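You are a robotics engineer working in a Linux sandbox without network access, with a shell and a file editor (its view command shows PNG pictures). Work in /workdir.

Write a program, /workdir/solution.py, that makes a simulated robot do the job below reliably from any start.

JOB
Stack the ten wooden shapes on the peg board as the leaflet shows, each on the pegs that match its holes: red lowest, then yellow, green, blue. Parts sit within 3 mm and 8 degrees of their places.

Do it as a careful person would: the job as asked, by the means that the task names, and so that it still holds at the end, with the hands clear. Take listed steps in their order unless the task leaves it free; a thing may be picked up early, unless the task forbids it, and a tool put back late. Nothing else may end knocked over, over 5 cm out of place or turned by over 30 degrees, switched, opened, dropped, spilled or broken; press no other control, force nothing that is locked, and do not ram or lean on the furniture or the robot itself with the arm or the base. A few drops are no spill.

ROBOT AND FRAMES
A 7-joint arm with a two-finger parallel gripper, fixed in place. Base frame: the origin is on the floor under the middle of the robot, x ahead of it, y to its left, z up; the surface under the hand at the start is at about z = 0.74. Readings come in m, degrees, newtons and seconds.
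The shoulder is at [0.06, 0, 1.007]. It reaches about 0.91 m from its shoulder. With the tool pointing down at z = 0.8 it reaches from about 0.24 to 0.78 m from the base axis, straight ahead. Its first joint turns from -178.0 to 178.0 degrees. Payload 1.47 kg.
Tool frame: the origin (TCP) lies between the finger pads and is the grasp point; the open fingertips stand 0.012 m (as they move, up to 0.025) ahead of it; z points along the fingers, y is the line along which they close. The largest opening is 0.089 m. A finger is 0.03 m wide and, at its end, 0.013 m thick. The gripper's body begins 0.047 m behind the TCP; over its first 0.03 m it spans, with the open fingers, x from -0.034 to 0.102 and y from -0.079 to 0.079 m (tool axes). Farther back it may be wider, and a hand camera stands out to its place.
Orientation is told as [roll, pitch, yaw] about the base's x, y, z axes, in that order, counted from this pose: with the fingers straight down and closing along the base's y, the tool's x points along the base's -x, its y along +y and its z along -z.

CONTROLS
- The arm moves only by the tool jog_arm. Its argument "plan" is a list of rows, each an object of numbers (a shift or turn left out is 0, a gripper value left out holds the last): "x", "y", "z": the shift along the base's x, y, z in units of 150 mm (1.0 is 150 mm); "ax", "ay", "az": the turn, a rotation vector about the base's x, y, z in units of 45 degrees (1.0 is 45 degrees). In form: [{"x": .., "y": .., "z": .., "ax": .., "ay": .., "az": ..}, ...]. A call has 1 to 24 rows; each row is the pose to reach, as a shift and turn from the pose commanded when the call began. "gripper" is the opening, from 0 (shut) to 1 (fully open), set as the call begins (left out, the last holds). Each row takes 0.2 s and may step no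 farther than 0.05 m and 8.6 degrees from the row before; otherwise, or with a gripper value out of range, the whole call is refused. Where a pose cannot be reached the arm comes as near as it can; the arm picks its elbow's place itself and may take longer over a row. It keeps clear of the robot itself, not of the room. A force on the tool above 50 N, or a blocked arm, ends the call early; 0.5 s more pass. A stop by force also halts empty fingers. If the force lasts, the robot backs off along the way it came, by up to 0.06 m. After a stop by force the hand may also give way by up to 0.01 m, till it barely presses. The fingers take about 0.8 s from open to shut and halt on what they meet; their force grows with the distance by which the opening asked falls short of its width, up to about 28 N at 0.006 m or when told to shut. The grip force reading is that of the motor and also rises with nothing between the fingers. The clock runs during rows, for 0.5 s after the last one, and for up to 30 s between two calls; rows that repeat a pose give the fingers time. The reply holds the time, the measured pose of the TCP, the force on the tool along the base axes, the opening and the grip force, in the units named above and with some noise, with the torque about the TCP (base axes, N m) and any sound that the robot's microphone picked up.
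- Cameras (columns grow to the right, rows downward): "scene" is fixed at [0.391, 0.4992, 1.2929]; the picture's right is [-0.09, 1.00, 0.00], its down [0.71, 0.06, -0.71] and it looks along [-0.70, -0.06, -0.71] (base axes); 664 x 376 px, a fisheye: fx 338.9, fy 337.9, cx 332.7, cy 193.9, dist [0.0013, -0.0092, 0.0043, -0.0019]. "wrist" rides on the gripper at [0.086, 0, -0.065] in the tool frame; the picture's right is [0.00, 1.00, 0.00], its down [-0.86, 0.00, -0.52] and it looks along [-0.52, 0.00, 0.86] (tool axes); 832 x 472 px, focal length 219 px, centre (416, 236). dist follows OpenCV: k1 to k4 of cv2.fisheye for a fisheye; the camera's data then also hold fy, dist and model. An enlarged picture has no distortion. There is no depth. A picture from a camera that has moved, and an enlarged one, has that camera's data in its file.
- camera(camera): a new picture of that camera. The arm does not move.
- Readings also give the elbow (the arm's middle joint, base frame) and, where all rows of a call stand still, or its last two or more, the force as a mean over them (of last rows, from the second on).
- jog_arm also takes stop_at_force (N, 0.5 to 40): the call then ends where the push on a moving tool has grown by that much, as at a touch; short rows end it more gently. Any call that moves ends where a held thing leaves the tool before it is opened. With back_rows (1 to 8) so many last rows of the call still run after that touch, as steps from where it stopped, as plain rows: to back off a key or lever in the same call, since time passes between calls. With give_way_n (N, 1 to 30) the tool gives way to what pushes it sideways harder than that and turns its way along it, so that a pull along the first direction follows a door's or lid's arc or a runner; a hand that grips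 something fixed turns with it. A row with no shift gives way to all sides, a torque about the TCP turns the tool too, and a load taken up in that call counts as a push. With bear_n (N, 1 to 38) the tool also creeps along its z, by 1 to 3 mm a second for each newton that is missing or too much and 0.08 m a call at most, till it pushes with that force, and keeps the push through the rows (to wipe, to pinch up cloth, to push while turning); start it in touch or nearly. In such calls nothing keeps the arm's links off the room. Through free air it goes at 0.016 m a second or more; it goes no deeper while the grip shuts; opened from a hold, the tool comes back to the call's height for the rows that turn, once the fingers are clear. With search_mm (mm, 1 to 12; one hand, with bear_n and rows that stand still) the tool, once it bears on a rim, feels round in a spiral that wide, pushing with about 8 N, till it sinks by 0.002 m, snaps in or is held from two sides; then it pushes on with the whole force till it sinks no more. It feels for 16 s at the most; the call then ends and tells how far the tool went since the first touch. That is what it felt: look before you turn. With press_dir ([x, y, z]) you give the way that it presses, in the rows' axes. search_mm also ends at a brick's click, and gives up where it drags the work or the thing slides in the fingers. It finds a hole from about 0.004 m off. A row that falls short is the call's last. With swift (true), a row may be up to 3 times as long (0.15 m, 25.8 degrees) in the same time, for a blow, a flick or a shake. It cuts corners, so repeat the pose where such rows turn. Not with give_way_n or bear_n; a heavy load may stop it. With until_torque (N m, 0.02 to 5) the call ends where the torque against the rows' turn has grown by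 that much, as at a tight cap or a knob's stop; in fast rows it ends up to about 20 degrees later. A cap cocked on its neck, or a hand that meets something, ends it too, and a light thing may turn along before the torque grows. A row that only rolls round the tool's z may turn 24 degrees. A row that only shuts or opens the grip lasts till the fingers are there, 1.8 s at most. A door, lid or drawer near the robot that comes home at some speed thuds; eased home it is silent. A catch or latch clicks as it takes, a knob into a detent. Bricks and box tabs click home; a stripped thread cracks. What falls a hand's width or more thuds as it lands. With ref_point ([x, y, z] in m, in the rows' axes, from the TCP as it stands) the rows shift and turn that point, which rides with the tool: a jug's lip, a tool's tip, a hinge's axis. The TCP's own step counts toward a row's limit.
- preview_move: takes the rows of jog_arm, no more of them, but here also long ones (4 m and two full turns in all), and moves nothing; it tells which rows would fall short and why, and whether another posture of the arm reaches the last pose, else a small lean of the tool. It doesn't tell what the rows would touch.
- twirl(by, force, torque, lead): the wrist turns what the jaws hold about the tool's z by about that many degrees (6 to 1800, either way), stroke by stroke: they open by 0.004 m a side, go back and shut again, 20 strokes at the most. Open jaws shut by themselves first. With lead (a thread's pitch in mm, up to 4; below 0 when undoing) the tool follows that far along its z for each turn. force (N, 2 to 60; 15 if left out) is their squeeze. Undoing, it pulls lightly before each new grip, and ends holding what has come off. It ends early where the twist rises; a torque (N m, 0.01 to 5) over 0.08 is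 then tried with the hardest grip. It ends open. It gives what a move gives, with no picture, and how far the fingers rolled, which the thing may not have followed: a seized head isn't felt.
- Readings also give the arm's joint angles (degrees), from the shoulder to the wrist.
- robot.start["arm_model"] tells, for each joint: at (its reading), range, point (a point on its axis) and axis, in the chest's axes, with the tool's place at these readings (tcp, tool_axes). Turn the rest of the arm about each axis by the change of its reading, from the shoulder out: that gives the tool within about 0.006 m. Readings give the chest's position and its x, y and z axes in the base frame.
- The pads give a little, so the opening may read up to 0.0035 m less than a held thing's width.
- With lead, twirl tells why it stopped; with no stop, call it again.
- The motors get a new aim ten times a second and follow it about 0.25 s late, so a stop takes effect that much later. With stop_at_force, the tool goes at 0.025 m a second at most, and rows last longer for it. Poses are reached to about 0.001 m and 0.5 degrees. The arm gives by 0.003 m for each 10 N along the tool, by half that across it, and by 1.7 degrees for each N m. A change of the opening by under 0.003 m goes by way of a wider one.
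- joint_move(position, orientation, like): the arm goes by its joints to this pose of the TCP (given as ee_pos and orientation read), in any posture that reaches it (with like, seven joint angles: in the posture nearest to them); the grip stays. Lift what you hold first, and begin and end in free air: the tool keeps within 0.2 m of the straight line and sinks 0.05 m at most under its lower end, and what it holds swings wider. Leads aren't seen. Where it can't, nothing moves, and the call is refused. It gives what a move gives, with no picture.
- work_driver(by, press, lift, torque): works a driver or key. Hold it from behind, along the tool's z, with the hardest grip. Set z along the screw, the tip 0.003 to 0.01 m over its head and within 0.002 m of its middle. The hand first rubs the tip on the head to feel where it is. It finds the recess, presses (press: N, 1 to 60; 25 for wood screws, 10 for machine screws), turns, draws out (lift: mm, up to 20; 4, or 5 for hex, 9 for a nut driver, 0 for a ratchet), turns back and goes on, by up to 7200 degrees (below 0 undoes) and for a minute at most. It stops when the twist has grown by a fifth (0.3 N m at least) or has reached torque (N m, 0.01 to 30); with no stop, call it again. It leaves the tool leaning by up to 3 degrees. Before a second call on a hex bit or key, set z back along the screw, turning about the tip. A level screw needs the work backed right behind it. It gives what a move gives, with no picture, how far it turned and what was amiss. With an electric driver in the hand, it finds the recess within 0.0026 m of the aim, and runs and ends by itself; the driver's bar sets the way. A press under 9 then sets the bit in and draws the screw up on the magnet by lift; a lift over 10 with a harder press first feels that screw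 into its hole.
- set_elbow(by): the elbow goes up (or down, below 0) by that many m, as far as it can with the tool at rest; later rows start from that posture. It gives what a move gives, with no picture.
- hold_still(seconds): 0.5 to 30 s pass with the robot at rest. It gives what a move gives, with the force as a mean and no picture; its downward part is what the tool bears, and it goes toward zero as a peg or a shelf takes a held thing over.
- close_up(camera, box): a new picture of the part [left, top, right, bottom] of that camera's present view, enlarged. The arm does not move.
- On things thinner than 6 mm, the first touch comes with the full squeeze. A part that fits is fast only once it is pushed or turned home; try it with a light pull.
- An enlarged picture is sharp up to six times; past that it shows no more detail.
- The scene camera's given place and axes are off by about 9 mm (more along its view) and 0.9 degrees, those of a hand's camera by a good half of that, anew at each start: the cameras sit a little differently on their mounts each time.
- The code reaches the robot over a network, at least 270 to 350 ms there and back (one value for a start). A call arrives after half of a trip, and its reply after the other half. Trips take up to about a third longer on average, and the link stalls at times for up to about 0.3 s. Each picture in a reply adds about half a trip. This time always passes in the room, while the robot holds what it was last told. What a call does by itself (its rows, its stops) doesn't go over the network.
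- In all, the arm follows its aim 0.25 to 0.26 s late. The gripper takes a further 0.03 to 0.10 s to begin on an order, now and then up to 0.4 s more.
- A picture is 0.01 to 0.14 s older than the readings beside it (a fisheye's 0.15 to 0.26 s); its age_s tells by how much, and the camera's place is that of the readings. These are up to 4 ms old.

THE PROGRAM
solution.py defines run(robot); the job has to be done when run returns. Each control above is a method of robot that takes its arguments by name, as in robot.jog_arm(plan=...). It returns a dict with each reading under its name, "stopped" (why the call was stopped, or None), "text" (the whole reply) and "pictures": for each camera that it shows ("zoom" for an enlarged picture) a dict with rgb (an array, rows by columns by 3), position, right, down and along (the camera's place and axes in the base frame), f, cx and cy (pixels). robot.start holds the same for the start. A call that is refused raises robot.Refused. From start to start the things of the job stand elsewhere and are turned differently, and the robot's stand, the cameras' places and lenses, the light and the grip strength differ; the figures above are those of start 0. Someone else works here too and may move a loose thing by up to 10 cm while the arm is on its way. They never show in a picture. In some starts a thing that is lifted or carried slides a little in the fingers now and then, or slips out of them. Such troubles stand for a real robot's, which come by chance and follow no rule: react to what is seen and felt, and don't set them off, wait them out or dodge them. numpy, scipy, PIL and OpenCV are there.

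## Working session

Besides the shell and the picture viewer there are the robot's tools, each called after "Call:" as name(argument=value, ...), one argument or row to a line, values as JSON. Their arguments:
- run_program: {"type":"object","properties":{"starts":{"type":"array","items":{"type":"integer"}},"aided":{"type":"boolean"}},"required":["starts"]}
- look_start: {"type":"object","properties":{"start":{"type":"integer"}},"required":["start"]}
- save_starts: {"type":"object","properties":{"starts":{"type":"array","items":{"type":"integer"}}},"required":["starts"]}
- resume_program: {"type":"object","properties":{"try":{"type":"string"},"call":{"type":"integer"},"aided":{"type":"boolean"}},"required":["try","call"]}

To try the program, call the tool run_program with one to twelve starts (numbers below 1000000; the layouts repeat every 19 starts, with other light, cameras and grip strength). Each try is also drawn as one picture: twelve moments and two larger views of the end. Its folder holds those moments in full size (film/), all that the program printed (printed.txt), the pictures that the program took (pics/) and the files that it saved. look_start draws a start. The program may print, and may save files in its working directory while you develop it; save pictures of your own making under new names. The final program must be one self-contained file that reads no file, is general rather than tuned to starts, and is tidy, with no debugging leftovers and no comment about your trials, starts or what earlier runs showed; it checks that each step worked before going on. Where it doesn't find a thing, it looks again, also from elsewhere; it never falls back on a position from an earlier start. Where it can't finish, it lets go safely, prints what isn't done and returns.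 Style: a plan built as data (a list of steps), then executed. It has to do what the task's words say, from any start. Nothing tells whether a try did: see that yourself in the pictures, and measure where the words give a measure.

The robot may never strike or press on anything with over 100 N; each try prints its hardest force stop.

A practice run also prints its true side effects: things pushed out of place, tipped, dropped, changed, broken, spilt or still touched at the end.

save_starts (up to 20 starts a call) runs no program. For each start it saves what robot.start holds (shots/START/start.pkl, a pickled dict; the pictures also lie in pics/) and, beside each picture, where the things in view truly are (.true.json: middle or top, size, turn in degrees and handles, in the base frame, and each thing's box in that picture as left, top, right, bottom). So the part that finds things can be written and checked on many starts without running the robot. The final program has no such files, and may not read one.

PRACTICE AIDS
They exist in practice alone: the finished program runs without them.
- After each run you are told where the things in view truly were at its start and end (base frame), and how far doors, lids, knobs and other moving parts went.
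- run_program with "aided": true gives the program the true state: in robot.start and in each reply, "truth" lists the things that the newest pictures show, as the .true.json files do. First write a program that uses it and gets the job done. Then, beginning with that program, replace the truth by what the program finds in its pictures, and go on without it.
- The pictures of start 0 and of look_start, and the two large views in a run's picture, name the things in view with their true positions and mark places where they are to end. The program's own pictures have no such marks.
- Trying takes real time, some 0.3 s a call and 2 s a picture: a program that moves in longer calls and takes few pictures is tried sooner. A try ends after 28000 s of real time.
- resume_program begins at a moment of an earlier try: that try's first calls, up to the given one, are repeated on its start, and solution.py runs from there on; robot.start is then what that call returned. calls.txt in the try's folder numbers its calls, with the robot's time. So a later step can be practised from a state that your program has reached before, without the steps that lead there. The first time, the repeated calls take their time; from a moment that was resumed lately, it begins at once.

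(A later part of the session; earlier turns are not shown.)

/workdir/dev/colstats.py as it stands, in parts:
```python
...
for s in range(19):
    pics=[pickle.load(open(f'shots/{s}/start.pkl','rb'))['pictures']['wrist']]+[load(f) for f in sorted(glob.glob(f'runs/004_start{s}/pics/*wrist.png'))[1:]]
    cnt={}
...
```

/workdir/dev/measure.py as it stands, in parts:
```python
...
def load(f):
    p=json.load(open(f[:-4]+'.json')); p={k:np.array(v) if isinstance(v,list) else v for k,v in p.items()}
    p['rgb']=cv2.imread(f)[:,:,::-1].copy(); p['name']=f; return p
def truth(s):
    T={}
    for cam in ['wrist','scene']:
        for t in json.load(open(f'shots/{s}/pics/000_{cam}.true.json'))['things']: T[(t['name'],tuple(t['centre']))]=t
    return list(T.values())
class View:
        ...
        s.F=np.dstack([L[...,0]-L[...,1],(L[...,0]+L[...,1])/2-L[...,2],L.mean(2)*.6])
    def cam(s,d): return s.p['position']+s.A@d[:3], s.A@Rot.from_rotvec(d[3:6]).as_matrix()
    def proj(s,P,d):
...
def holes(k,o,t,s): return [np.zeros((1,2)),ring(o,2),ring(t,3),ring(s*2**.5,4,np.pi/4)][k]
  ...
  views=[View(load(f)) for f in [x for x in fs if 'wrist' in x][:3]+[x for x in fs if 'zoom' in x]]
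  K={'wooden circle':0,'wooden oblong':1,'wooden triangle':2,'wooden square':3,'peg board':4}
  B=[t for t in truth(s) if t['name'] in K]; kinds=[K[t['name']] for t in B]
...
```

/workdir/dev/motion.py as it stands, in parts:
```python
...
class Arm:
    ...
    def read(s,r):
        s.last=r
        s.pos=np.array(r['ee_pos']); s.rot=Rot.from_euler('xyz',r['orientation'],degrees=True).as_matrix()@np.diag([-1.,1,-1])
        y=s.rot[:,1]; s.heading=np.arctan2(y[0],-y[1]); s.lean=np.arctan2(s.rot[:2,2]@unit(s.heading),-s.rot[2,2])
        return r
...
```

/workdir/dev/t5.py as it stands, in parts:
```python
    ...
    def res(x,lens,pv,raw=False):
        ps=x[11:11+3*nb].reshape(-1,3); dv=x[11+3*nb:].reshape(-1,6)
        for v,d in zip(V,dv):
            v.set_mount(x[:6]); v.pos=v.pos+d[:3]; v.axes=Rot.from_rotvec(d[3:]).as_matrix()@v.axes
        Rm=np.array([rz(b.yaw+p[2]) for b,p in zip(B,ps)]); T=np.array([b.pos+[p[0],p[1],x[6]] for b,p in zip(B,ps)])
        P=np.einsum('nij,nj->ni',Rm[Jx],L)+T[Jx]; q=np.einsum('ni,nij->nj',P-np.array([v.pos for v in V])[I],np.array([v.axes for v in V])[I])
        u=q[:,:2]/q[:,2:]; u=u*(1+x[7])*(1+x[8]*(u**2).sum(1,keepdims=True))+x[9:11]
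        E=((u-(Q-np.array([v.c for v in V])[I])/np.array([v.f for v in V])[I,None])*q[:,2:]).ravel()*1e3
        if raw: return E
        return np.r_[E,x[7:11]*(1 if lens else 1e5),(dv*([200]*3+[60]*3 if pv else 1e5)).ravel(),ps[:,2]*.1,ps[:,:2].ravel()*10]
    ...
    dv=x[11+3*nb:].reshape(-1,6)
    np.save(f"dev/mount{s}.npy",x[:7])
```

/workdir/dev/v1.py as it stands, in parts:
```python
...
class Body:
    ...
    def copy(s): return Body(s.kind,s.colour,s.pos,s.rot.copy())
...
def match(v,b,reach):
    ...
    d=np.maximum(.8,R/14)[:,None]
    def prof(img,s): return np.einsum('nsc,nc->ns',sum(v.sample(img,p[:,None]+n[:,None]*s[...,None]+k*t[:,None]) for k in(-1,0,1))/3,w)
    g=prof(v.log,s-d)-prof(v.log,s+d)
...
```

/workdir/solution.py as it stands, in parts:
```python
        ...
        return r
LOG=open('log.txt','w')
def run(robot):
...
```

```bash
mkdir -p /workdir/src && cd /workdir/src && cat > a_geometry.py <<'E'
"""Stack ten wooden shapes on a peg board: red lowest, then yellow, green and blue.

Things are found by fitting their outlines to pictures of the wrist camera, whose
mounting is first calibrated on the shapes' holes. Each shape is measured again in the
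fingers, lowered onto its pegs under a force guard, and looked at once it is released.
Lengths are in metres and angles in radians.
"""
from dataclasses import dataclass, replace

import cv2
import numpy as np
from scipy.optimize import least_squares
from scipy.spatial.transform import Rotation
import pickle, time  #dev
LOG = open('log.txt', 'w'); DUMP = open('dump.pkl', 'wb')  #dev
def log(*a): print(*[np.round(x, 4).tolist() if isinstance(x, (np.ndarray, float, np.floating)) else x for x in a], file=LOG, flush=True)  #dev
def dump(*a): pickle.dump(a, DUMP); DUMP.flush()  #dev

DEG = np.pi / 180
UP = np.array([0.0, 0.0, 1.0])


class Setback(Exception):
    """Something did not go as planned."""


# ---------------------------------------------------------------- geometry

def wrap(angle, period=2 * np.pi):
    return (angle + period / 2) % period - period / 2


def turn(vector):
    return Rotation.from_rotvec(vector).as_matrix()


def yawed(angle):
    return turn(angle * UP)


def lift(points, z):
    """Points of a plane, given a height."""
    return np.c_[points, np.broadcast_to(z, len(points))]


def ring(radius, count):
    angles = np.pi / 2 + np.arange(count) * 2 * np.pi / count
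    return radius * np.c_[np.cos(angles), np.sin(angles)]


def rectangle(width, height):
    return np.array([[-1, -1], [1, -1], [1, 1], [-1, 1]]) * [width / 2, height / 2]


def grid(xs, ys):
    return np.stack(np.meshgrid(xs, ys), -1).reshape(-1, 2)


def hull(points):
    """Convex hull of points seen from above, in millimetres."""
    return cv2.convexHull(np.float32(np.asarray(points)[:, :2] * 1000))


def outside(polygon, point):
    """How far a point lies outside a hull."""
    return -cv2.pointPolygonTest(polygon, (1000 * float(point[0]), 1000 * float(point[1])), True) / 1000


class Frame:
    """A position and an orientation."""

    def __init__(self, pos=(0, 0, 0), rot=np.eye(3)):
        self.pos, self.rot = np.array(pos, float), np.array(rot, float)

    def world(self, points):
        return points @ self.rot.T + self.pos

    def local(self, points):
        return (points - self.pos) @ self.rot

    def __matmul__(self, other):
        return Frame(self.world(other.pos), self.rot @ other.rot)

    def inverse(self):
        return Frame(-self.pos @ self.rot, self.rot.T)

    def raised(self, height):
        return Frame(self.pos + height * UP, self.rot)

    def at_height(self, z):
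        return self.raised(z - self.pos[2])

    def distance(self, other):
        return np.linalg.norm(self.pos - other.pos)

    def angle(self, other):
        return Rotation.from_matrix(self.rot @ other.rot.T).magnitude()

    @property
    def yaw(self):
        return np.arctan2(self.rot[1, 0], self.rot[0, 0])

    @property
    def tilt(self):
        return np.arccos(min(1.0, abs(self.rot[2, 2])))
    def __repr__(self): return f"<{np.round(self.pos * 1e3, 1).tolist()} {np.round(Rotation.from_matrix(self.rot).as_euler('xyz', degrees=True), 1).tolist()}>"  #dev


@dataclass
class Box:
    """A solid that may hide things from the camera."""
    frame: Frame
    low: tuple
    high: tuple

    def hides(self, eye, points):
        start = self.frame.local(eye)
        way = self.frame.local(points) - start + 1e-12
        a, b = (self.low - start) / way, (self.high - start) / way
        return np.maximum(np.minimum(a, b).max(1), 0) < np.minimum(np.maximum(a, b).min(1), 1)


def rounded(core, radius, step):
    """Points and normals along a convex polygon that is grown by a radius."""
    points, angles = [], []
    for a, b, c in zip(core, np.roll(core, -1, 0), np.roll(core, -2, 0)):
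        side = np.arctan2(*(b - a)[::-1]) - np.pi / 2
        bend = (np.arctan2(*(c - b)[::-1]) - np.pi / 2 - side) % (2 * np.pi)
        straight, curved = round(np.linalg.norm(b - a) / step), max(3, round(radius * bend / step))
        points += [a + (b - a) * (i + 0.5) / straight for i in range(straight)] + [b] * curved
        angles += [side] * straight + [side + bend * (i + 0.5) / curved for i in range(curved)]
    normals = np.c_[np.cos(angles), np.sin(angles)]
    return np.array(points) + radius * normals, normals


# ---------------------------------------------------------------- the toy

THICK = 0.016
HOLE_RADIUS = 0.0053
PEG_RADIUS = 0.0044
PEG_CHAMFER = 0.003
TALLEST_PEG = 0.096
LEAFLET_WIDTH, LEAFLET_LENGTH, LEAFLET_DEPTH, LEAFLET_LEAN = 0.42, 0.297, 0.193, 27 * DEG


@dataclass(eq=False)
class Shape:
    """An upright prism; its frame lies in the middle of its underside."""
    name: str
    outline: np.ndarray
    normals: np.ndarray
    holes: np.ndarray
    symmetry: float = 2 * np.pi     # smallest turn that leaves it looking the same
    flats: float = 2 * np.pi        # turn from one good way to grip it to the next
    station: float = 0.0            # place of its pegs along the board
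    peg_top: float = 0.0            # above the table
    thick: float = THICK
    bevel: float = 0.001


CIRCLE = Shape('circle', ring(0.026, 48), ring(1, 48), np.zeros((1, 2)),
               15 * DEG, 15 * DEG, -0.126, 0.048)
OBLONG = Shape('oblong', *rounded(rectangle(0.022, 0.046), 0.005, 0.0035), ring(0.013, 2),
               180 * DEG, 90 * DEG, -0.046, 0.064)
TRIANGLE = Shape('triangle', *rounded(ring(0.023, 3), 0.009, 0.0035), ring(0.015, 3),
                 120 * DEG, 60 * DEG, 0.038, 0.080)
SQUARE = Shape('square', *rounded(rectangle(0.042, 0.042), 0.005, 0.0035), rectangle(0.026, 0.026),
               90 * DEG, 90 * DEG, 0.126, TALLEST_PEG)
BOARD = Shape('board', *rounded(rectangle(0.316, 0.072), 0.012, 0.005), np.zeros((0, 2)),
              thick=0.022, bevel=0.002)
SHAPES = (CIRCLE, OBLONG, TRIANGLE, SQUARE)
LAYERS = {'red': SHAPES, 'yellow': SHAPES[1:], 'green': SHAPES[2:], 'blue': SHAPES[3:]}
PIECES = [(colour, shape) for colour, shapes in LAYERS.items() for shape in shapes]
PEGS = [(hole + [shape.station, 0], shape.peg_top) for shape in SHAPES for hole in shape.holes]


@dataclass
class Body:
    """A piece or the board where it is thought to be, and how well that fits the pictures."""
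    colour: str
    shape: Shape
    frame: Frame
    score: float = 0.0
    def __repr__(self): return f"{self.colour} {self.shape.name} {self.frame} s={self.score:.2f} {np.round(getattr(self, 'parts', []), 2).tolist()}"  #dev

    @property
    def key(self):
        return self.colour, self.shape

    @property
    def middle(self):
        return self.frame.world(self.shape.thick / 2 * UP)

    def rims(self):
        """Points along the lower and the upper edge."""
        outline = self.shape.outline
        return self.frame.world(np.r_[lift(outline, 0), lift(outline, self.shape.thick)])

    def box(self):
        outline = self.shape.outline
        return Box(self.frame, (*outline.min(0), 0), (*outline.max(0), self.shape.thick))


# ---------------------------------------------------------------- the robot's build

SHOULDER = np.array([0.06, 0.0, 1.007])
FINGERS_DOWN = np.diag([1.0, -1.0, -1.0])
FULL_OPENING = 0.089
MOST_TWIST = 158 * DEG


def bearing(point):
    return np.arctan2(point[1] - SHOULDER[1], point[0] - SHOULDER[0])


def radius(point):
    return np.hypot(point[0] - SHOULDER[0], point[1] - SHOULDER[1])


def hand_pose(pos, heading, lean=0.0):
    """The tool's frame with the camera towards `heading` and the fingers leaning that way."""
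    return Frame(pos, yawed(heading) @ turn([0, -lean, 0]) @ FINGERS_DOWN)


def to_polar(tool):
    """Radius, bearing, height, twist of the wrist and lean (three numbers) of a tool frame."""
    heading = np.arctan2(tool.rot[0, 1], -tool.rot[1, 1])
    lean = Rotation.from_matrix(yawed(-heading) @ tool.rot @ FINGERS_DOWN).as_rotvec()
    return np.r_[radius(tool.pos), bearing(tool.pos), tool.pos[2], wrap(heading - bearing(tool.pos)), lean]


def from_polar(polar):
    out, towards, z, twist = polar[:4]
    pos = (SHOULDER[0] + out * np.cos(towards), SHOULDER[1] + out * np.sin(towards), z)
    return Frame(pos, yawed(towards + twist) @ turn(polar[4:]) @ FINGERS_DOWN)


def twist(tool):
    return to_polar(tool)[3]


def reachable(tool):
    x, y, z = tool.local(SHOULDER)
    stretch = np.hypot(np.hypot(x, y) - 0.076, z + 0.247)
    return stretch < 0.636 and radius(tool.pos) > 0.19 and abs(twist(tool)) < MOST_TWIST


def fingertip(opening):
    """How far the fingertips stand ahead of the tool's origin."""
    return np.sqrt(0.055 ** 2 - (opening / 2 - 0.009) ** 2) - 0.030


def hand_parts(narrow, wide):
    """Boxes round one half of the hand (finger, knuckle, body, camera) between two openings."""
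    tip = fingertip(narrow)
    return np.array([[(-0.0155, narrow / 2, -0.030), (0.0155, wide / 2 + 0.0135, tip)],
                     [(-0.018, narrow / 2, -0.050), (0.018, wide / 2 + 0.035, fingertip(wide) - 0.034)],
                     [(-0.036, -0.079, -0.160), (0.036, 0.079, -0.047)],
                     [(0.0, -0.079, -0.077), (0.102, 0.079, -0.047)],
                     [(0.0, -0.079, -0.120), (0.130, 0.079, -0.077)]])


def hand_boxes(tool, opening):
    """The parts of the hand that its own camera sees."""
    mirrored = tool @ Frame(rot=np.diag([1.0, -1.0, 1.0]))
    return [Box(side, low - 0.001, high + 0.001)
            for side in (tool, mirrored) for low, high in hand_parts(opening, opening)[:3]]


E
cat > b_vision.py <<'E'
# ---------------------------------------------------------------- seeing

# Range of hue and of saturation, and the mix of red, green and blue that sets a colour off.
COLOURS = {'red': ((-25, 20), (0.3, 1.0), (0.80, -0.35, -0.45)),
           'yellow': ((38, 65), (0.5, 1.0), (0.48, 0.33, -0.81)),
           'green': ((90, 165), (0.25, 1.0), (-0.60, 0.78, -0.18)),
           'blue': ((205, 250), (0.3, 1.0), (-0.60, -0.18, 0.78)),
           'wood': ((20, 50), (0.25, 0.65), (0.60, 0.18, -0.78))}
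RIM, HOLE, PEG = range(3)
GOOD_FIT = 0.7
MAP_STEP, MAP_SIZE = 0.004, 451


class View:
    """A picture of the wrist camera, white-balanced by `gain`."""

    def __init__(self, picture, mount=Frame(), gain=1.0, hand=()):
        u, _, vt = np.linalg.svd(np.array([picture['right'], picture['down'], picture['along']]).T)
        self.nominal = Frame(picture['position'], u @ vt)
        self.camera = self.nominal @ mount
        self.hand = list(hand)
        self.focal = picture['f']
        self.centre = np.array([picture['cx'], picture['cy']]) - 0.5
        self.size = np.array(picture['rgb'].shape[1::-1])
        self.linear = cv2.GaussianBlur(np.float32(picture['rgb'] * gain / 255) ** 2.2, (0, 0), 0.6)
        self.rgb = self.linear ** np.float32(1 / 2.2)
        self.log = np.log(255 * self.rgb + 30)
        self.hsv = cv2.cvtColor(self.rgb, cv2.COLOR_RGB2HSV)

    def project(self, points):
        local = self.camera.local(points)
        return self.focal * local[:, :2] / np.maximum(local[:, 2:], 1e-3) + self.centre

    def on_plane(self, pixels, z):
        rays = lift((pixels - self.centre) / self.focal, 1.0) @ self.camera.rot.T
        return self.camera.pos + rays * ((z - self.camera.pos[2]) / np.minimum(rays[:, 2:], -1e-3))

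    def sees(self, points, solids=(), border=0):
        pixels = self.project(points)
        seen = ((pixels >= border) & (pixels <= self.size - 1 - border)).all(1)
        for box in [*self.hand, *solids]:
            seen &= ~box.hides(self.camera.pos, points)
        return seen

    def mask(self, colour):
        (first, last), (palest, deepest), _ = COLOURS[colour]
        hue, saturation, value = cv2.split(self.hsv)
        return np.uint8(((hue - first) % 360 < last - first) & (saturation * value > 0.05)
                        & (saturation > palest) & (saturation <= deepest))

    def from_above(self, image, around, z):
        """An image of this view as a map of the plane at `z`, and the part of it that is seen."""
        steps = (np.arange(MAP_SIZE) - MAP_SIZE // 2) * MAP_STEP
        points = lift(grid(steps, steps) + around[:2], z)
        pixels = self.project(points).reshape(MAP_SIZE, MAP_SIZE, 2)
        return sample(np.float32(image), pixels), self.sees(points).reshape(MAP_SIZE, MAP_SIZE)


def sample(image, pixels):
    return cv2.remap(image, np.float32(pixels), None, cv2.INTER_LINEAR, borderMode=cv2.BORDER_REPLICATE)


def white_balance(picture, table):
    """Gains that make the table grey."""
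    view = View(picture)
    pixels = grid(np.arange(0, view.size[0], 4), np.arange(0, view.size[1], 4))
    out = radius(view.on_plane(pixels, table).T)
    _, saturation, value = view.hsv[pixels[:, 1], pixels[:, 0]].T
    rgb = view.rgb[pixels[:, 1], pixels[:, 0]][(out > 0.35) & (out < 0.75) & (saturation < 0.35) & (value > 0.2)]
    if len(rgb) < 100:
        return np.ones(3)
    blueness = rgb[:, 2] / rgb[:, 0]
    grey = np.median(rgb[blueness >= np.percentile(blueness, 60)], 0)
    return grey.mean() / grey


def arc(centre, size, z, normals, sort):
    """Edge points round a level circle: places, ways outwards, ways along, and their sort."""
    return (lift(centre + size * normals, z), lift(normals, 0), lift(normals[:, ::-1] * [-1, 1], 0),
            np.full(len(normals), sort))


def peg_edges(eye):
    """The sides, tips and feet of the pegs as they show from `eye`, in the board's frame."""
    parts = []
    for foot, top in PEGS:
        away = np.linalg.norm(eye[:2] - foot)
        near = (eye[:2] - foot) / away
        side = near[::-1] * [-1, 1]
        fan = np.linspace(-1.1, 1.1, 5)[:, None]
        fan = near * np.cos(fan) + side * np.sin(fan)
        if away < 0.8 * (eye[2] - top):
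            parts.append(arc(foot, PEG_RADIUS, top - PEG_CHAMFER, -fan, PEG))
        if away > 0.2 * (eye[2] - top):
            parts.append(arc(foot, PEG_RADIUS, BOARD.thick, fan, PEG))
            heights = np.arange(top - PEG_CHAMFER - 0.002, BOARD.thick + 0.003, -0.005)
            for normal in (side, -side):
                normals = np.tile(normal + near * PEG_RADIUS / away, (len(heights), 1))
                places, outwards, _, sorts = arc(foot, PEG_RADIUS, heights, normals, PEG)
                parts.append((places, outwards, np.tile(UP, (len(heights), 1)), sorts))
    return parts


def model_edges(shape, eye):
    """The edges of a shape that show from `eye`, in the shape's frame."""
    facing = ((eye[:2] - shape.outline) * shape.normals).sum(1)
    z = np.where(facing > 0, shape.bevel, shape.thick - shape.bevel)
    slope = np.arctan2(-facing, eye[2] - z)
    outwards = lift(shape.normals * np.cos(slope)[:, None], np.sin(slope))
    places, _, along, sorts = arc(shape.outline, -shape.bevel, z, shape.normals, RIM)
    parts = [(places + shape.bevel * outwards, outwards, along, sorts)]
    parts += [arc(hole, -HOLE_RADIUS, shape.thick - 0.0005, ring(1, 16), HOLE) for hole in shape.holes]
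    if shape is BOARD:
        parts += peg_edges(eye)
    return [np.concatenate(column) for column in zip(*parts)]


class Match:
    """For each edge point of a body, the picture's edge that lies within `reach` of it."""

    def __init__(self, view, body, reach, solids, sorts):
        frame = body.frame
        columns = model_edges(body.shape, frame.local(view.camera.pos))
        local, outwards, along, sort = (column[np.isin(columns[3], sorts)] for column in columns)
        points = frame.world(local)
        pixels = view.project(points)
        along = view.project(points + 1e-4 * along @ frame.rot.T) - pixels
        along /= np.linalg.norm(along, axis=1, keepdims=True) + 1e-12
        across = along[:, ::-1] * [1, -1]
        outwards = view.project(points + 1e-4 * outwards @ frame.rot.T) - pixels
        across *= np.sign((outwards * across).sum(1, keepdims=True))
        scale = np.maximum(view.camera.local(points)[:, 2], 1e-3) / view.focal

        def step(image, offsets, half):
            """The change of colour from outside to inside at these offsets."""
            middle = pixels[:, None] + across[:, None] * offsets[..., None]
            return sum(sign * sample(image, middle - (sign * half * across + k * along)[:, None])
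                       for k in (-1, 0, 1) for sign in (1, -1)) / 3

        span = np.clip(reach / scale, 2.5, 50)[:, None]
        spread = np.linspace(-1, 1, 29)
        change = step(view.log, span * spread, np.maximum(0.8, span / 14))
        tint = np.where((sort == RIM)[:, None], COLOURS[body.colour][2], 1 / 3)
        strength = np.einsum('nsc,nc->ns', change, tint)
        strength[sort == PEG] = 0.6 * np.linalg.norm(change[sort == PEG], axis=2)
        inner = strength[:, 1:-1]
        peaks = np.pad(inner * ((inner >= strength[:, 2:]) & (inner > strength[:, :-2])), ((0, 0), (1, 1)))
        rows, best = np.arange(len(local)), (peaks * np.exp(-0.7 * spread ** 2)).argmax(1)
        tint[sort == PEG] = change[rows, best][sort == PEG]
        offsets = span * spread[best, None] + np.minimum(1.75, 5e-4 / scale)[:, None] * np.linspace(-1, 1, 15)
        weight = np.einsum('nsc,nc->ns', step(view.linear, offsets, 0.8), tint)
        weight = np.maximum(weight - 0.7 * weight.max(1, keepdims=True), 0) + 1e-12
        offset = (weight * offsets).sum(1) / weight.sum(1)

        self.view, self.sort = view, sort
        self.seen = view.sees(points, solids, span)
        found = self.seen & (peaks[rows, best] > np.where(sort == PEG, 0.025, 0.04))
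        self.agrees = found & (abs(offset) < np.maximum(7e-4 / scale, 1.2))
        self.local, self.across, self.scale = local[found], across[found], scale[found]
        self.pixels = (pixels + across * offset[:, None])[found]

    def errors(self, frame):
        """Distances of the model's edges from the picture's, and how they change with the pose."""
        view, points = self.view, frame.world(self.local)
        seen = view.camera.local(points)
        ray = seen[:, :2] / seen[:, 2:]
        errors = ((ray * view.focal + view.centre - self.pixels) * self.across).sum(1) * seen[:, 2] / view.focal
        slope = lift(self.across, -(self.across * ray).sum(1)) @ view.camera.rot.T
        return errors, np.c_[slope, np.cross(points - frame.pos, slope)]


def refine(views, body, reaches, freedom, solids=(), sorts=(RIM, HOLE, PEG)):
    """Fit a body to the edges in some views; `freedom` bounds its shifts and turns.

    The score is the share of the edges in sight that agree, for the sort that agrees least.
    """
    moved, prior = np.zeros(6), np.diag((3e-4 / np.array(freedom)) ** 2)
    for reach in reaches:
        matches = [Match(view, body, reach, solids, sorts) for view in views]
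        for _ in range(3):
            normal, pull = prior.copy(), prior @ moved
            for match in matches:
                errors, slopes = match.errors(body.frame)
                weight = 1 / (1 + (errors / np.maximum(0.3 * reach, 0.5 * match.scale)) ** 2) ** 2
                normal += (slopes.T * weight) @ slopes
                pull += slopes.T @ (weight * errors)
            change = -np.linalg.solve(normal, pull)
            moved += change
            body = replace(body, frame=Frame(body.frame.pos + change[:3], turn(change[3:]) @ body.frame.rot))
    matches = [Match(view, body, reaches[-1], solids, sorts) for view in views]
    sort, seen, agrees = (np.concatenate([getattr(match, name) for match in matches])
                          for name in ('sort', 'seen', 'agrees'))
    least_seen = 0.15 if body.shape is BOARD else 0.6
    shares = [agrees[sort == s].sum() / max(seen[sort == s].sum(), least_seen * (sort == s).sum() / len(views))
              for s in np.unique(sort)]
    body = replace(body, score=min(shares)); body.parts = shares; return body  #dev
    return replace(body, score=min(shares))


def best_fit(bodies):
    return max(bodies, key=lambda body: body.score, default=None)


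def patches(view, colour, z):
    """Hulls, on the plane at `z`, of the patches of a colour that are about a piece's size."""
    mask = cv2.morphologyEx(view.mask(colour), cv2.MORPH_OPEN, np.ones((3, 3), np.uint8))
    for contour in cv2.findContours(mask, cv2.RETR_EXTERNAL, cv2.CHAIN_APPROX_NONE)[0]:
        patch = hull(view.on_plane(contour[:, 0], z))
        moments = cv2.moments(patch)
        if len(contour) >= 20 and 500 < moments['m00'] < 7000:
            middle = np.array([moments['m10'], moments['m01']]) / moments['m00'] / 1000
            if radius(middle) < 1.0:
                yield patch, middle


def likeness(view, body, patch, z):
    """How well a body's silhouette covers a patch: shared area over joint area."""
    shadow = hull(view.on_plane(view.project(body.rims()), z))
    shared = cv2.intersectConvexConvex(patch, shadow)[0]
    return shared / (cv2.contourArea(patch) + cv2.contourArea(shadow) - shared)


def find_pieces(view, table, wanted, solids=()):
    """Those of the wanted pieces that this view shows lying flat."""
    z = table + THICK / 2
    for colour in LAYERS:
        for patch, middle in patches(view, colour, z) if any(key[0] == colour for key in wanted) else ():
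            fits = []
            for shape in LAYERS[colour]:
                guesses = [Body(colour, shape, Frame((*middle, table), yawed(angle)))
                           for angle in np.arange(0, shape.symmetry, 10 * DEG)]
                guess = max(guesses, key=lambda body: likeness(view, body, patch, z))
                if likeness(view, guess, patch, z) > 0.6:
                    fits.append(refine([view], guess, (0.006, 0.004, 0.002, 0.0015),
                                       (0.02, 0.02, 0.01, 1e-6, 1e-6, 1), solids))
            piece = best_fit(fits)
            if piece and piece.score > GOOD_FIT and piece.key in wanted:
                top = view.on_plane(view.project(piece.frame.world(THICK * UP)[None]), table + THICK)[0]
                yield replace(piece, frame=Frame(top - THICK * UP, piece.frame.rot))


def sweep(maps, around, z, angles, response):
    """For each angle, the strongest response on maps turned by it, and the frame of that place."""
    middle = MAP_SIZE // 2
    for angle in angles:
        warp = cv2.getRotationMatrix2D((middle, middle), angle / DEG, 1)
        values = response(*(cv2.warpAffine(np.float32(m), warp, (MAP_SIZE, MAP_SIZE)) for m in maps))
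        _, strongest, _, place = cv2.minMaxLoc(values)
        turned = Frame((*around[:2], z), yawed(angle))
        yield strongest, turned @ Frame((*((np.array(place) - middle) * MAP_STEP), 0))


def band(image, length, width, shift=0.0):
    """Means of a map over rectangles whose middles lie `shift` further along its columns."""
    size = tuple(2 * round(side / MAP_STEP / 2) + 1 for side in (length, width))
    return np.roll(cv2.blur(image, size), -round(shift / MAP_STEP), 0)


def merged_map(views, images, around, z):
    """The mean of some views' maps, and where any of them sees the plane."""
    maps = [view.from_above(image, around, z) for view, image in zip(views, images)]
    count = sum(seen for _, seen in maps)
    return sum(values * seen for values, seen in maps) / np.maximum(count, 1), count > 0


def find_board(views, table, around, solids=()):
    """The board's best fit to these views, tried both ways round."""
    def response(wood):
        inner = band(wood, 0.335, 0.092)
        return inner - (band(wood, 0.375, 0.132) * 0.375 * 0.132 - inner * 0.335 * 0.092) / 0.0187

    masks = [np.maximum.reduce([view.mask(colour) for colour in COLOURS]) for view in views]
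    wood, _ = merged_map(views, masks, around, table + BOARD.thick)
    places = sorted(sweep([wood], around, table, np.arange(0, 180, 3) * DEG, response), key=lambda p: -p[0])
    guesses = []
    for _, frame in places:
        if len(guesses) < 3 and all(frame.distance(other) > 0.05 for other in guesses):
            guesses.append(frame)
    freedom = (0.03, 0.03, 1e-4, 1e-6, 1e-6, 0.2)
    rough = best_fit(refine(views, Body('wood', BOARD, frame), (0.015, 0.008, 0.004, 0.002), freedom, solids, [RIM])
                     for frame in guesses)
    return best_fit(refine(views, replace(rough, frame=rough.frame @ Frame(rot=yawed(angle))),
                           (0.002, 0.0015), freedom, solids) for angle in (0, np.pi))


def find_leaflet(views, table, around):
    """The frame of the leaflet's foot (y points behind it): a bright step of the leaflet's width."""
    def response(bright, seen):
        step = np.clip(band(bright, 0, 0.016, 0.014) - band(bright, 0, 0.016, -0.014), -0.25, 0.25)
        step *= band(seen, 0, 0.048) > 0.99
        return 2 * band(step, LEAFLET_WIDTH, 0) - 1.2 * band(step, LEAFLET_WIDTH + 0.084, 0)

    maps = merged_map(views, [view.log.min(2) for view in views], around, table)
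    angles = bearing(around) - np.pi / 2 + np.arange(-60, 61, 1.5) * DEG
    strength, foot = max(sweep(maps, around, table, angles, response), key=lambda place: place[0])
    log('leaflet', strength, foot)  #dev
    return foot if strength > 0.08 else None


def hole_pixels(view, piece):
    """Where the middles of a piece's holes lie in a view (None for one that doesn't show dark)."""
    offsets = grid(*[np.linspace(-0.008, 0.008, 33)] * 2)
    out = np.linalg.norm(offsets, axis=1)
    for hole in piece.shape.holes:
        for _ in range(3):
            pixels = view.project(piece.frame.world(lift(hole + offsets, THICK)))
            light = sample(view.linear, pixels[None])[0].sum(1)
            face, pit = np.median(light[(out > 0.0068) & (out < 0.008)]), np.percentile(light[out < 0.004], 70)
            weight = np.clip(2 * (face - light) / (face - pit + 1e-6) - 0.5, 0, 1) * (out < 0.0072)
            hole = hole + weight @ offsets / (weight.sum() + 1e-9)
        yield view.project(piece.frame.world(lift(hole[None], THICK)))[0] if pit < 0.6 * face else None


def calibrate(sightings, table):
    """The camera's mounting and the table's height under which all views agree on the holes.

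    Also gives the usual remaining disagreement.
    """
    first, rows = {}, []
    for view, piece in sightings:
        reference = first.setdefault(piece.key, piece).frame
        if reference.distance(piece.frame) < 0.04:
            apart = piece.frame.yaw - reference.yaw
            alike = Frame(rot=yawed(wrap(apart, piece.shape.symmetry) - apart))
            pixels = hole_pixels(view, replace(piece, frame=piece.frame @ alike))
            rows += [(4 * PIECES.index(piece.key) + i, view, pixel)
                     for i, pixel in enumerate(pixels) if pixel is not None]
    same = np.equal.outer(*[[hole for hole, _, _ in rows]] * 2)
    repeated = same.sum(1) > 1
    if repeated.sum() < 24:
        raise Setback('too few holes were seen to calibrate the camera')
    rays = np.array([[*((pixel - view.centre) / view.focal), 1] for _, view, pixel in rows])
    eyes = np.array([view.nominal.pos for _, view, _ in rows])
    axes = np.array([view.nominal.rot for _, view, _ in rows])

    def errors(x, trust):
        start = eyes + axes @ x[:3]
        way = np.einsum('nij,nj->ni', axes, rays @ turn(x[3:6]).T)
        depth = (table + x[6] + THICK - 0.0007 - start[:, 2:]) / way[:, 2:]
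        places, weight = (start + way * depth)[:, :2], 0.25 / depth
        share = same * (trust * weight[:, 0] ** 2)
        return 1000 * weight * (places - share @ places / share.sum(1, keepdims=True))

    x, trust = np.zeros(7), np.ones(len(rows))
    for _ in range(3):
        x = least_squares(lambda x: np.r_[errors(x, trust).ravel(), x * [20, 20, 20, 20, 20, 20, 200]],
                          x, loss='soft_l1', f_scale=0.4, x_scale=1e-3).x
        left = np.linalg.norm(errors(x, trust), axis=1)
        trust = 1 / (1 + left ** 2)
    log('calib', len(rows), x[:3] * 1e3, x[3:6] / DEG, x[6] * 1e3, np.median(left[repeated]))  #dev
    return Frame(x[:3], turn(x[3:6])), table + x[6], np.median(left[repeated]) / 1000


E
cat > /workdir/dev/off1.py <<'E'
import sys,os,glob,pickle,time; sys.path.insert(0,'/workdir/dev'); os.chdir('/workdir')
from measure import load,truth
exec(open('src/a_geometry.py').read().replace("'log.txt'","'/dev/stdout'").replace("'dump.pkl'","'/dev/null'")+open('src/b_vision.py').read())
for s in (0,1,4,6,13,15,17):
    t0=time.time()
    fs=sorted(glob.glob(f'runs/004_start{s}/pics/*wrist.png'))[1:]; pics=[load(f) for f in fs]
    gain=white_balance(pics[1],.74)
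    def hand(p):
        v=View(p); C=np.array([[0,1,0],[-.857,0,-.515],[-.515,0,.857]]).T
        return hand_boxes(v.nominal@Frame([.086,0,-.065],C).inverse(),.089)
    V=[View(p,gain=gain,hand=hand(p)) for p in (pics[:3]+pics[3:6])]
    S=[(v,b) for v in V for b in find_pieces(v,.74,PIECES)]
    m,z,e=calibrate(S,.74); log(np.load(f'dev/mount{s}.npy')[:3]*1e3,np.load(f'dev/mount{s}.npy')[3:6]/DEG,len({b.key for v,b in S}))
    for v in V: v.camera=v.nominal@m
    mid=np.mean([b.frame.pos for v,b in S],0); t1=time.time()
    b=find_board(V,z,mid); t2=time.time(); T=[t for t in truth(s) if t['name']=='peg board'][0]
    o=refine(V,replace(b,frame=b.frame@Frame(rot=yawed(np.pi))),(.002,.0015),(0.03, 0.03, 1e-4, 1e-6, 1e-6, 0.2))
    log(b,T['centre'],T['yaw'],'flipped',o.parts); find_leaflet(V[:3],z,mid); log('time',t1-t0,t2-t1,time.time()-t2)
E
python3 /workdir/dev/off1.py
```

```text
calib 51 [-3.9883, 1.3238, 10.5192] [0.3883, 0.1783, 0.0267] 0.0186 0.1248
[-4.1098, 1.3072, 10.5873] [0.4093, 0.1595, 0.0184] 8
wood board <[315.4, 460.9, 741.1] [-0.0, -0.0, -48.5]> s=0.85 [0.86, 0.85] [0.315, 0.461, 0.788] -49.0 flipped [np.float64(0.8594377510040161), np.float64(0.16560913705583757)]
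leaflet 0.266 <[-166.9, 703.6, 740.0] [0.0, 0.0, -39.8]>
time 6.7422 4.7395 2.544
calib 106 [-2.8006, -2.5853, -1.1162] [0.0304, -0.2021, -0.4396] -0.1068 0.1547
[-3.087, -2.2719, -1.081] [0.063, -0.1583, -0.4179] 10
wood board <[260.1, 408.4, 741.1] [0.0, -0.0, 125.8]> s=0.87 [0.94, 0.87] [0.261, 0.409, 0.788] 126.0 flipped [np.float64(0.9367502726281353), np.float64(0.2435114503816794)]
leaflet 0.259 <[39.2, 356.9, 739.9] [0.0, 0.0, -50.8]>
time 6.3285 4.5553 2.5206
calib 112 [0.2758, 2.4685, -2.2287] [0.0616, 0.0867, 0.0972] -0.0426 0.1627
[0.3374, 2.4108, -1.8272] [0.0841, 0.0837, 0.0977] 10
wood board <[432.1, 154.2, 741.1] [-0.0, -0.0, -90.6]> s=0.87 [0.9, 0.87] [0.433, 0.154, 0.788] -91.0 flipped [np.float64(0.8977135980746089), np.float64(0.2224025974025974)]
leaflet 0.2571 <[279.7, 484.4, 740.0] [0.0, 0.0, -84.6]>
time 5.9599 4.8508 2.7166
calib 66 [-2.8438, -1.2234, 2.349] [0.1094, -0.4599, 0.5091] -0.0333 0.1307
[-2.681, -1.3238, 2.3324] [0.0885, -0.4888, 0.4934] 9
wood board <[209.1, 461.6, 740.4] [0.0, 0.0, 121.0]> s=0.79 [0.79, 0.87] [0.208, 0.462, 0.788] 121.0 flipped [np.float64(0.7876857749469215), np.float64(0.19659442724458204)]
leaflet 0.252 <[199.5, 340.3, 740.0] [0.0, 0.0, -38.1]>
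time 5.6056 4.5199 2.1136
calib 103 [-2.4808, 2.9034, -10.5009] [-0.3849, 0.5088, -0.2549] -0.4092 0.1863
[-2.4364, 2.9234, -10.621] [-0.3823, 0.5091, -0.2561] 10
wood board <[119.1, 520.0, 740.5] [0.0, 0.0, 148.6]> s=0.86 [0.86, 0.87] [0.119, 0.521, 0.788] 149.0 flipped [np.float64(0.8538071065989847), np.float64(0.24140168721609345)]
leaflet 0.2506 <[9.7, 454.1, 739.6] [0.0, 0.0, -51.4]>
time 4.0348 3.8807 2.348
calib 121 [4.6689, -4.787, 7.0808] [-0.2242, 0.3296, -0.1371] -0.1114 0.2091
[4.6894, -4.4552, 6.6928] [-0.1542, 0.3389, -0.1429] 10
wood board <[189.9, 417.9, 740.8] [-0.0, -0.0, -45.0]> s=0.89 [0.93, 0.89] [0.191, 0.417, 0.788] -45.0 flipped [np.float64(0.932596685082873), np.float64(0.2315653298835705)]
leaflet 0.2619 <[-75.9, 467.3, 739.9] [0.0, 0.0, -40.2]>
time 4.6575 3.9494 2.1668
calib 96 [-6.5632, 5.54, -2.2997] [-0.3933, 0.3317, -0.2717] 0.3261 0.1956
[-6.5251, 5.5159, -2.3518] [-0.388, 0.3266, -0.2735] 10
wood board <[267.0, 549.7, 741.0] [-0.0, 0.0, 34.2]> s=0.83 [0.83, 0.89] [0.267, 0.55, 0.788] 34.0 flipped [np.float64(0.8375634517766497), np.float64(0.23081534772182255)]
leaflet 0.2636 <[52.8, 414.7, 740.3] [0.0, 0.0, -38.9]>
time 5.8637 4.6525 2.4045
```

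```bash
cd /workdir && python3 - <<'E'
import re
s=open('src/b_vision.py').read()
s=s.replace("""    def from_above(self, image, around, z):
        \"\"\"An image of this view as a map of the plane at `z`, and the part of it that is seen.\"\"\"
        steps = (np.arange(MAP_SIZE) - MAP_SIZE // 2) * MAP_STEP
        points = lift(grid(steps, steps) + around[:2], z)
        pixels = self.project(points).reshape(MAP_SIZE, MAP_SIZE, 2)
        return sample(np.float32(image), pixels), self.sees(points).reshape(MAP_SIZE, MAP_SIZE)

""","")
s=s.replace("""    return np.uint8(((hue""","""    return np.uint8(((hue""")
s=s.replace('''def merged_map(views, images, around, z):
    """The mean of some views' maps, and where any of them sees the plane."""
    maps = [view.from_above(image, around, z) for view, image in zip(views, images)]
    count = sum(seen for _, seen in maps)
    return sum(values * seen for values, seen in maps) / np.maximum(count, 1), count > 0
''','''def merged_map(views, images, around, z, nearest=0.0):
    """Images of some views laid onto the plane at `z` and averaged, and where that map holds."""
    steps = (np.arange(MAP_SIZE) - MAP_SIZE // 2) * MAP_STEP
    points = lift(grid(steps, steps) + around[:2], z)
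    total = count = np.zeros((MAP_SIZE, MAP_SIZE))
    for view, image in zip(views, images):
        seen = (view.sees(points) & (radius(points.T) > nearest)).reshape(count.shape)
        total = total + seen * sample(np.float32(image), view.project(points).reshape(*count.shape, 2))
        count = count + seen
    return total / np.maximum(count, 1), count > 0
''')
s=s.replace("[view.log.min(2) for view in views], around, table)","[view.log.min(2) for view in views], around, table, nearest=0.55)")
s=s.replace("freedom = (0.03, 0.03, 1e-4, 1e-6, 1e-6, 0.2)","freedom = (0.03, 0.03, 1e-6, 1e-6, 1e-6, 0.2)")
s=s.replace("MAP_STEP, MAP_SIZE = 0.004, 451","MAP_STEP, MAP_SIZE = 0.004, 351")
open('src/b_vision.py','w').write(s)
s=open('dev/off1.py').read()
s=s.replace("find_leaflet(V[:3],z,mid);","f=find_leaflet(V[:3],z,mid); show(V[:3],mid,z,f);").replace("for s in (0,1","""ims=[]
def show(V,mid,z,f):
    im=np.dstack([merged_map(V,[v.rgb[...,c] for v in V],mid,z)[0] for c in (2,1,0)]); im=np.uint8(np.clip(im*255,0,255)).copy()
    P=(f.world(np.array([[-.21,0,0],[.21,0,0]]))-mid)[:,:2]/MAP_STEP+MAP_SIZE//2
    cv2.line(im,tuple(P[0].astype(int).tolist()),tuple(P[1].astype(int).tolist()),(255,0,255),1); ims.append(im)
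for s in (0,1""")+"ims.append(ims[0]*0); cv2.imwrite('dev/a.png',np.vstack([np.hstack(ims[:4]),np.hstack(ims[4:])]))\n"
open('dev/off1.py','w').write(s)
E
python3 dev/off1.py | grep -E "leaflet|time|wood" | cut -c1-110
```

```text
wood board <[315.4, 461.1, 740.0] [0.0, -0.0, -48.5]> s=0.85 [0.85, 0.85] [0.315, 0.461, 0.788] -49.0 flipped 
leaflet 0.252 <[804.9, -104.4, 740.0] [0.0, 0.0, 12.7]>
time 6.127 3.5075 3.5198
wood board <[260.1, 408.4, 739.9] [0.0, -0.0, 125.8]> s=0.88 [0.92, 0.88] [0.261, 0.409, 0.788] 126.0 flipped 
leaflet 0.2543 <[805.9, -116.6, 739.9] [0.0, 0.0, 27.2]>
time 6.4257 3.5345 3.4156
wood board <[431.8, 154.3, 740.0] [-0.0, 0.0, -90.6]> s=0.87 [0.9, 0.87] [0.433, 0.154, 0.788] -91.0 flipped [
leaflet 0.2425 <[261.9, 792.6, 740.0] [0.0, 0.0, -78.6]>
time 6.001 3.8207 3.5939
wood board <[209.1, 461.6, 740.0] [0.0, -0.0, 121.0]> s=0.78 [0.78, 0.87] [0.208, 0.462, 0.788] 121.0 flipped 
leaflet 0.252 <[-264.6, 674.1, 740.0] [0.0, 0.0, -90.6]>
time 5.5364 3.4555 3.5128
wood board <[119.0, 520.1, 739.6] [-0.0, -0.0, 148.6]> s=0.85 [0.85, 0.88] [0.119, 0.521, 0.788] 149.0 flipped
leaflet 0.252 <[803.0, 25.6, 739.6] [0.0, 0.0, 29.6]>
time 5.2884 3.2559 3.5332
wood board <[189.8, 418.0, 739.9] [-0.0, 0.0, -45.0]> s=0.90 [0.93, 0.9] [0.191, 0.417, 0.788] -45.0 flipped [
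leaflet 0.252 <[790.1, -137.9, 739.9] [0.0, 0.0, 18.3]>
time 6.5816 2.8682 3.2475
wood board <[266.9, 549.8, 740.3] [0.0, 0.0, 34.1]> s=0.81 [0.81, 0.89] [0.267, 0.55, 0.788] 34.0 flipped [np.
leaflet 0.252 <[793.9, -170.0, 740.3] [0.0, 0.0, 10.6]>
time 5.8776 3.5195 3.4979
```

View /workdir/dev/a.png

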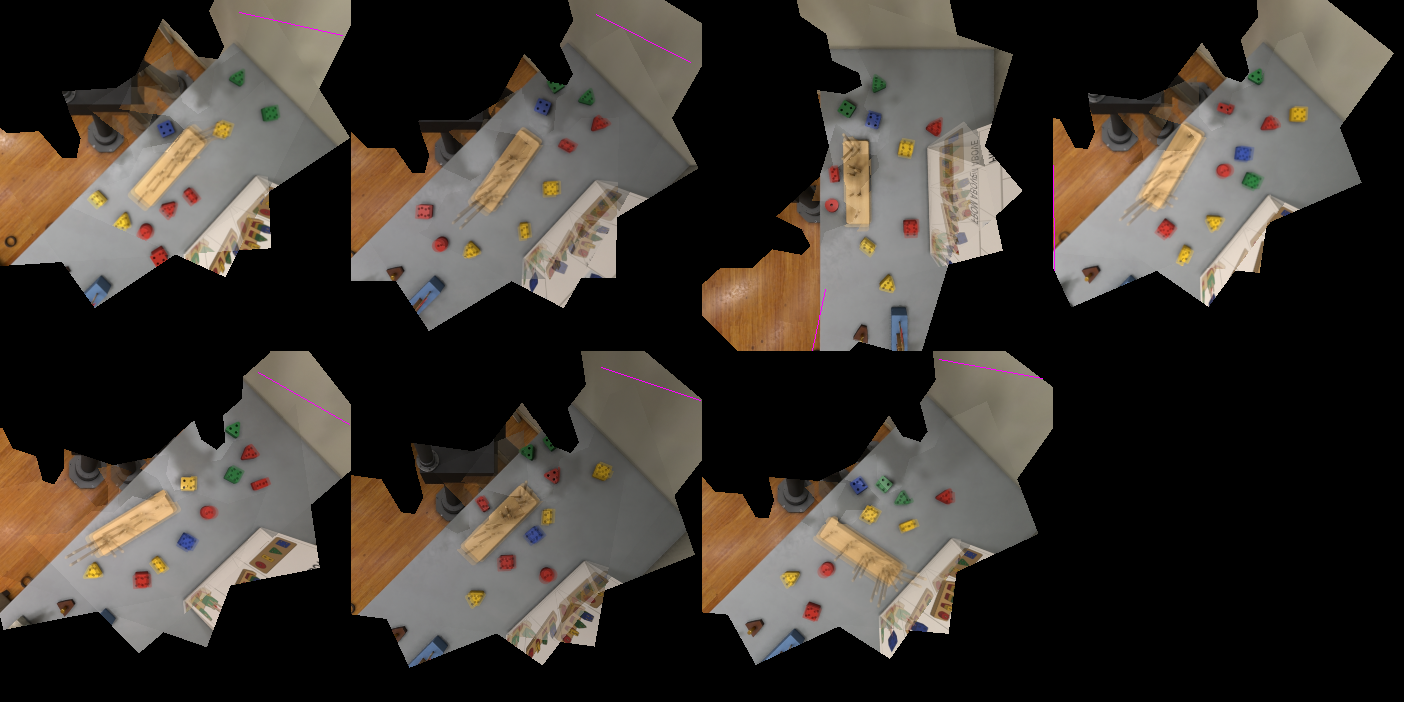

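```bash
cd /workdir && sed -i 's/return np.roll(cv2.blur(image, size), /return np.roll(cv2.blur(image, size, borderType=cv2.BORDER_CONSTANT), /' src/b_vision.py && python3 dev/off1.py | grep -E "leaflet" | cut -c1-110
```

```text
leaflet 0.2424 <[-163.0, 704.1, 740.0] [0.0, 0.0, -42.8]>
leaflet 0.2216 <[525.5, 562.7, 739.9] [0.0, 0.0, -44.8]>
leaflet 0.2381 <[724.5, 181.0, 740.0] [0.0, 0.0, -92.1]>
leaflet 0.2356 <[480.2, 726.9, 740.0] [0.0, 0.0, -54.6]>
leaflet 0.2497 <[-235.8, 688.6, 739.6] [0.0, 0.0, -42.4]>
leaflet 0.2208 <[393.8, 710.5, 739.9] [0.0, 0.0, -44.7]>
leaflet 0.2151 <[529.7, 620.8, 740.3] [0.0, 0.0, -49.4]>
```

View /workdir/dev/a.png

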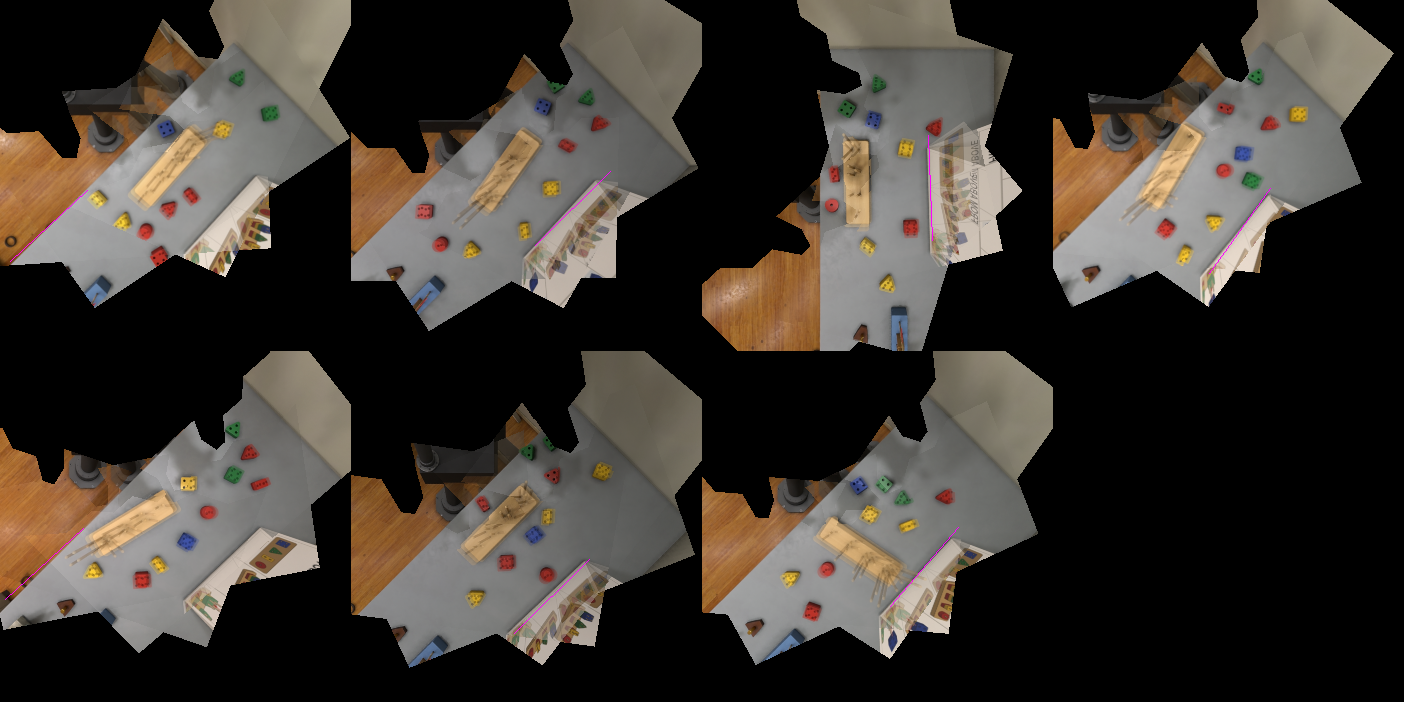

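```bash
cd /workdir && python3 - <<'E'
s=open('src/b_vision.py').read()
s=s.replace("def merged_map(views, images, around, z, nearest=0.0):","def merged_map(views, images, around, z):")
s=s.replace("seen = (view.sees(points) & (radius(points.T) > nearest)).reshape(count.shape)","seen = view.sees(points).reshape(count.shape)")
s=s.replace(", table, nearest=0.55)",", table)")
s=s.replace("""        step = np.clip(band(bright, 0, 0.016, 0.014) - band(bright, 0, 0.016, -0.014), -0.25, 0.25)
        step *= band(seen, 0, 0.048) > 0.99
""","""        step = np.clip(band(bright, 0, 0, 0.004) - band(bright, 0, 0.008, -0.012), -0.25, 0.25)
        step *= band(seen, 0, 0.04) > 0.99
        step[:MAP_SIZE // 2] = 0
""").replace("np.arange(-60, 61, 1.5) * DEG","np.arange(-55, 56) * DEG")
open('src/b_vision.py','w').write(s)
E
python3 dev/off1.py | grep -E "leaflet" | cut -c1-110
```

```text
leaflet 0.2473 <[519.4, 659.8, 740.0] [0.0, 0.0, -48.3]>
leaflet 0.2504 <[469.2, 603.2, 739.9] [0.0, 0.0, -46.8]>
leaflet 0.2405 <[718.6, 232.5, 740.0] [0.0, 0.0, -90.1]>
leaflet 0.2489 <[460.6, 750.1, 740.0] [0.0, 0.0, -48.6]>
leaflet 0.2498 <[475.9, 687.9, 739.6] [0.0, 0.0, -43.9]>
leaflet 0.2468 <[369.5, 712.6, 739.9] [0.0, 0.0, -43.2]>
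leaflet 0.2494 <[494.1, 659.8, 740.3] [0.0, 0.0, -47.4]>
```

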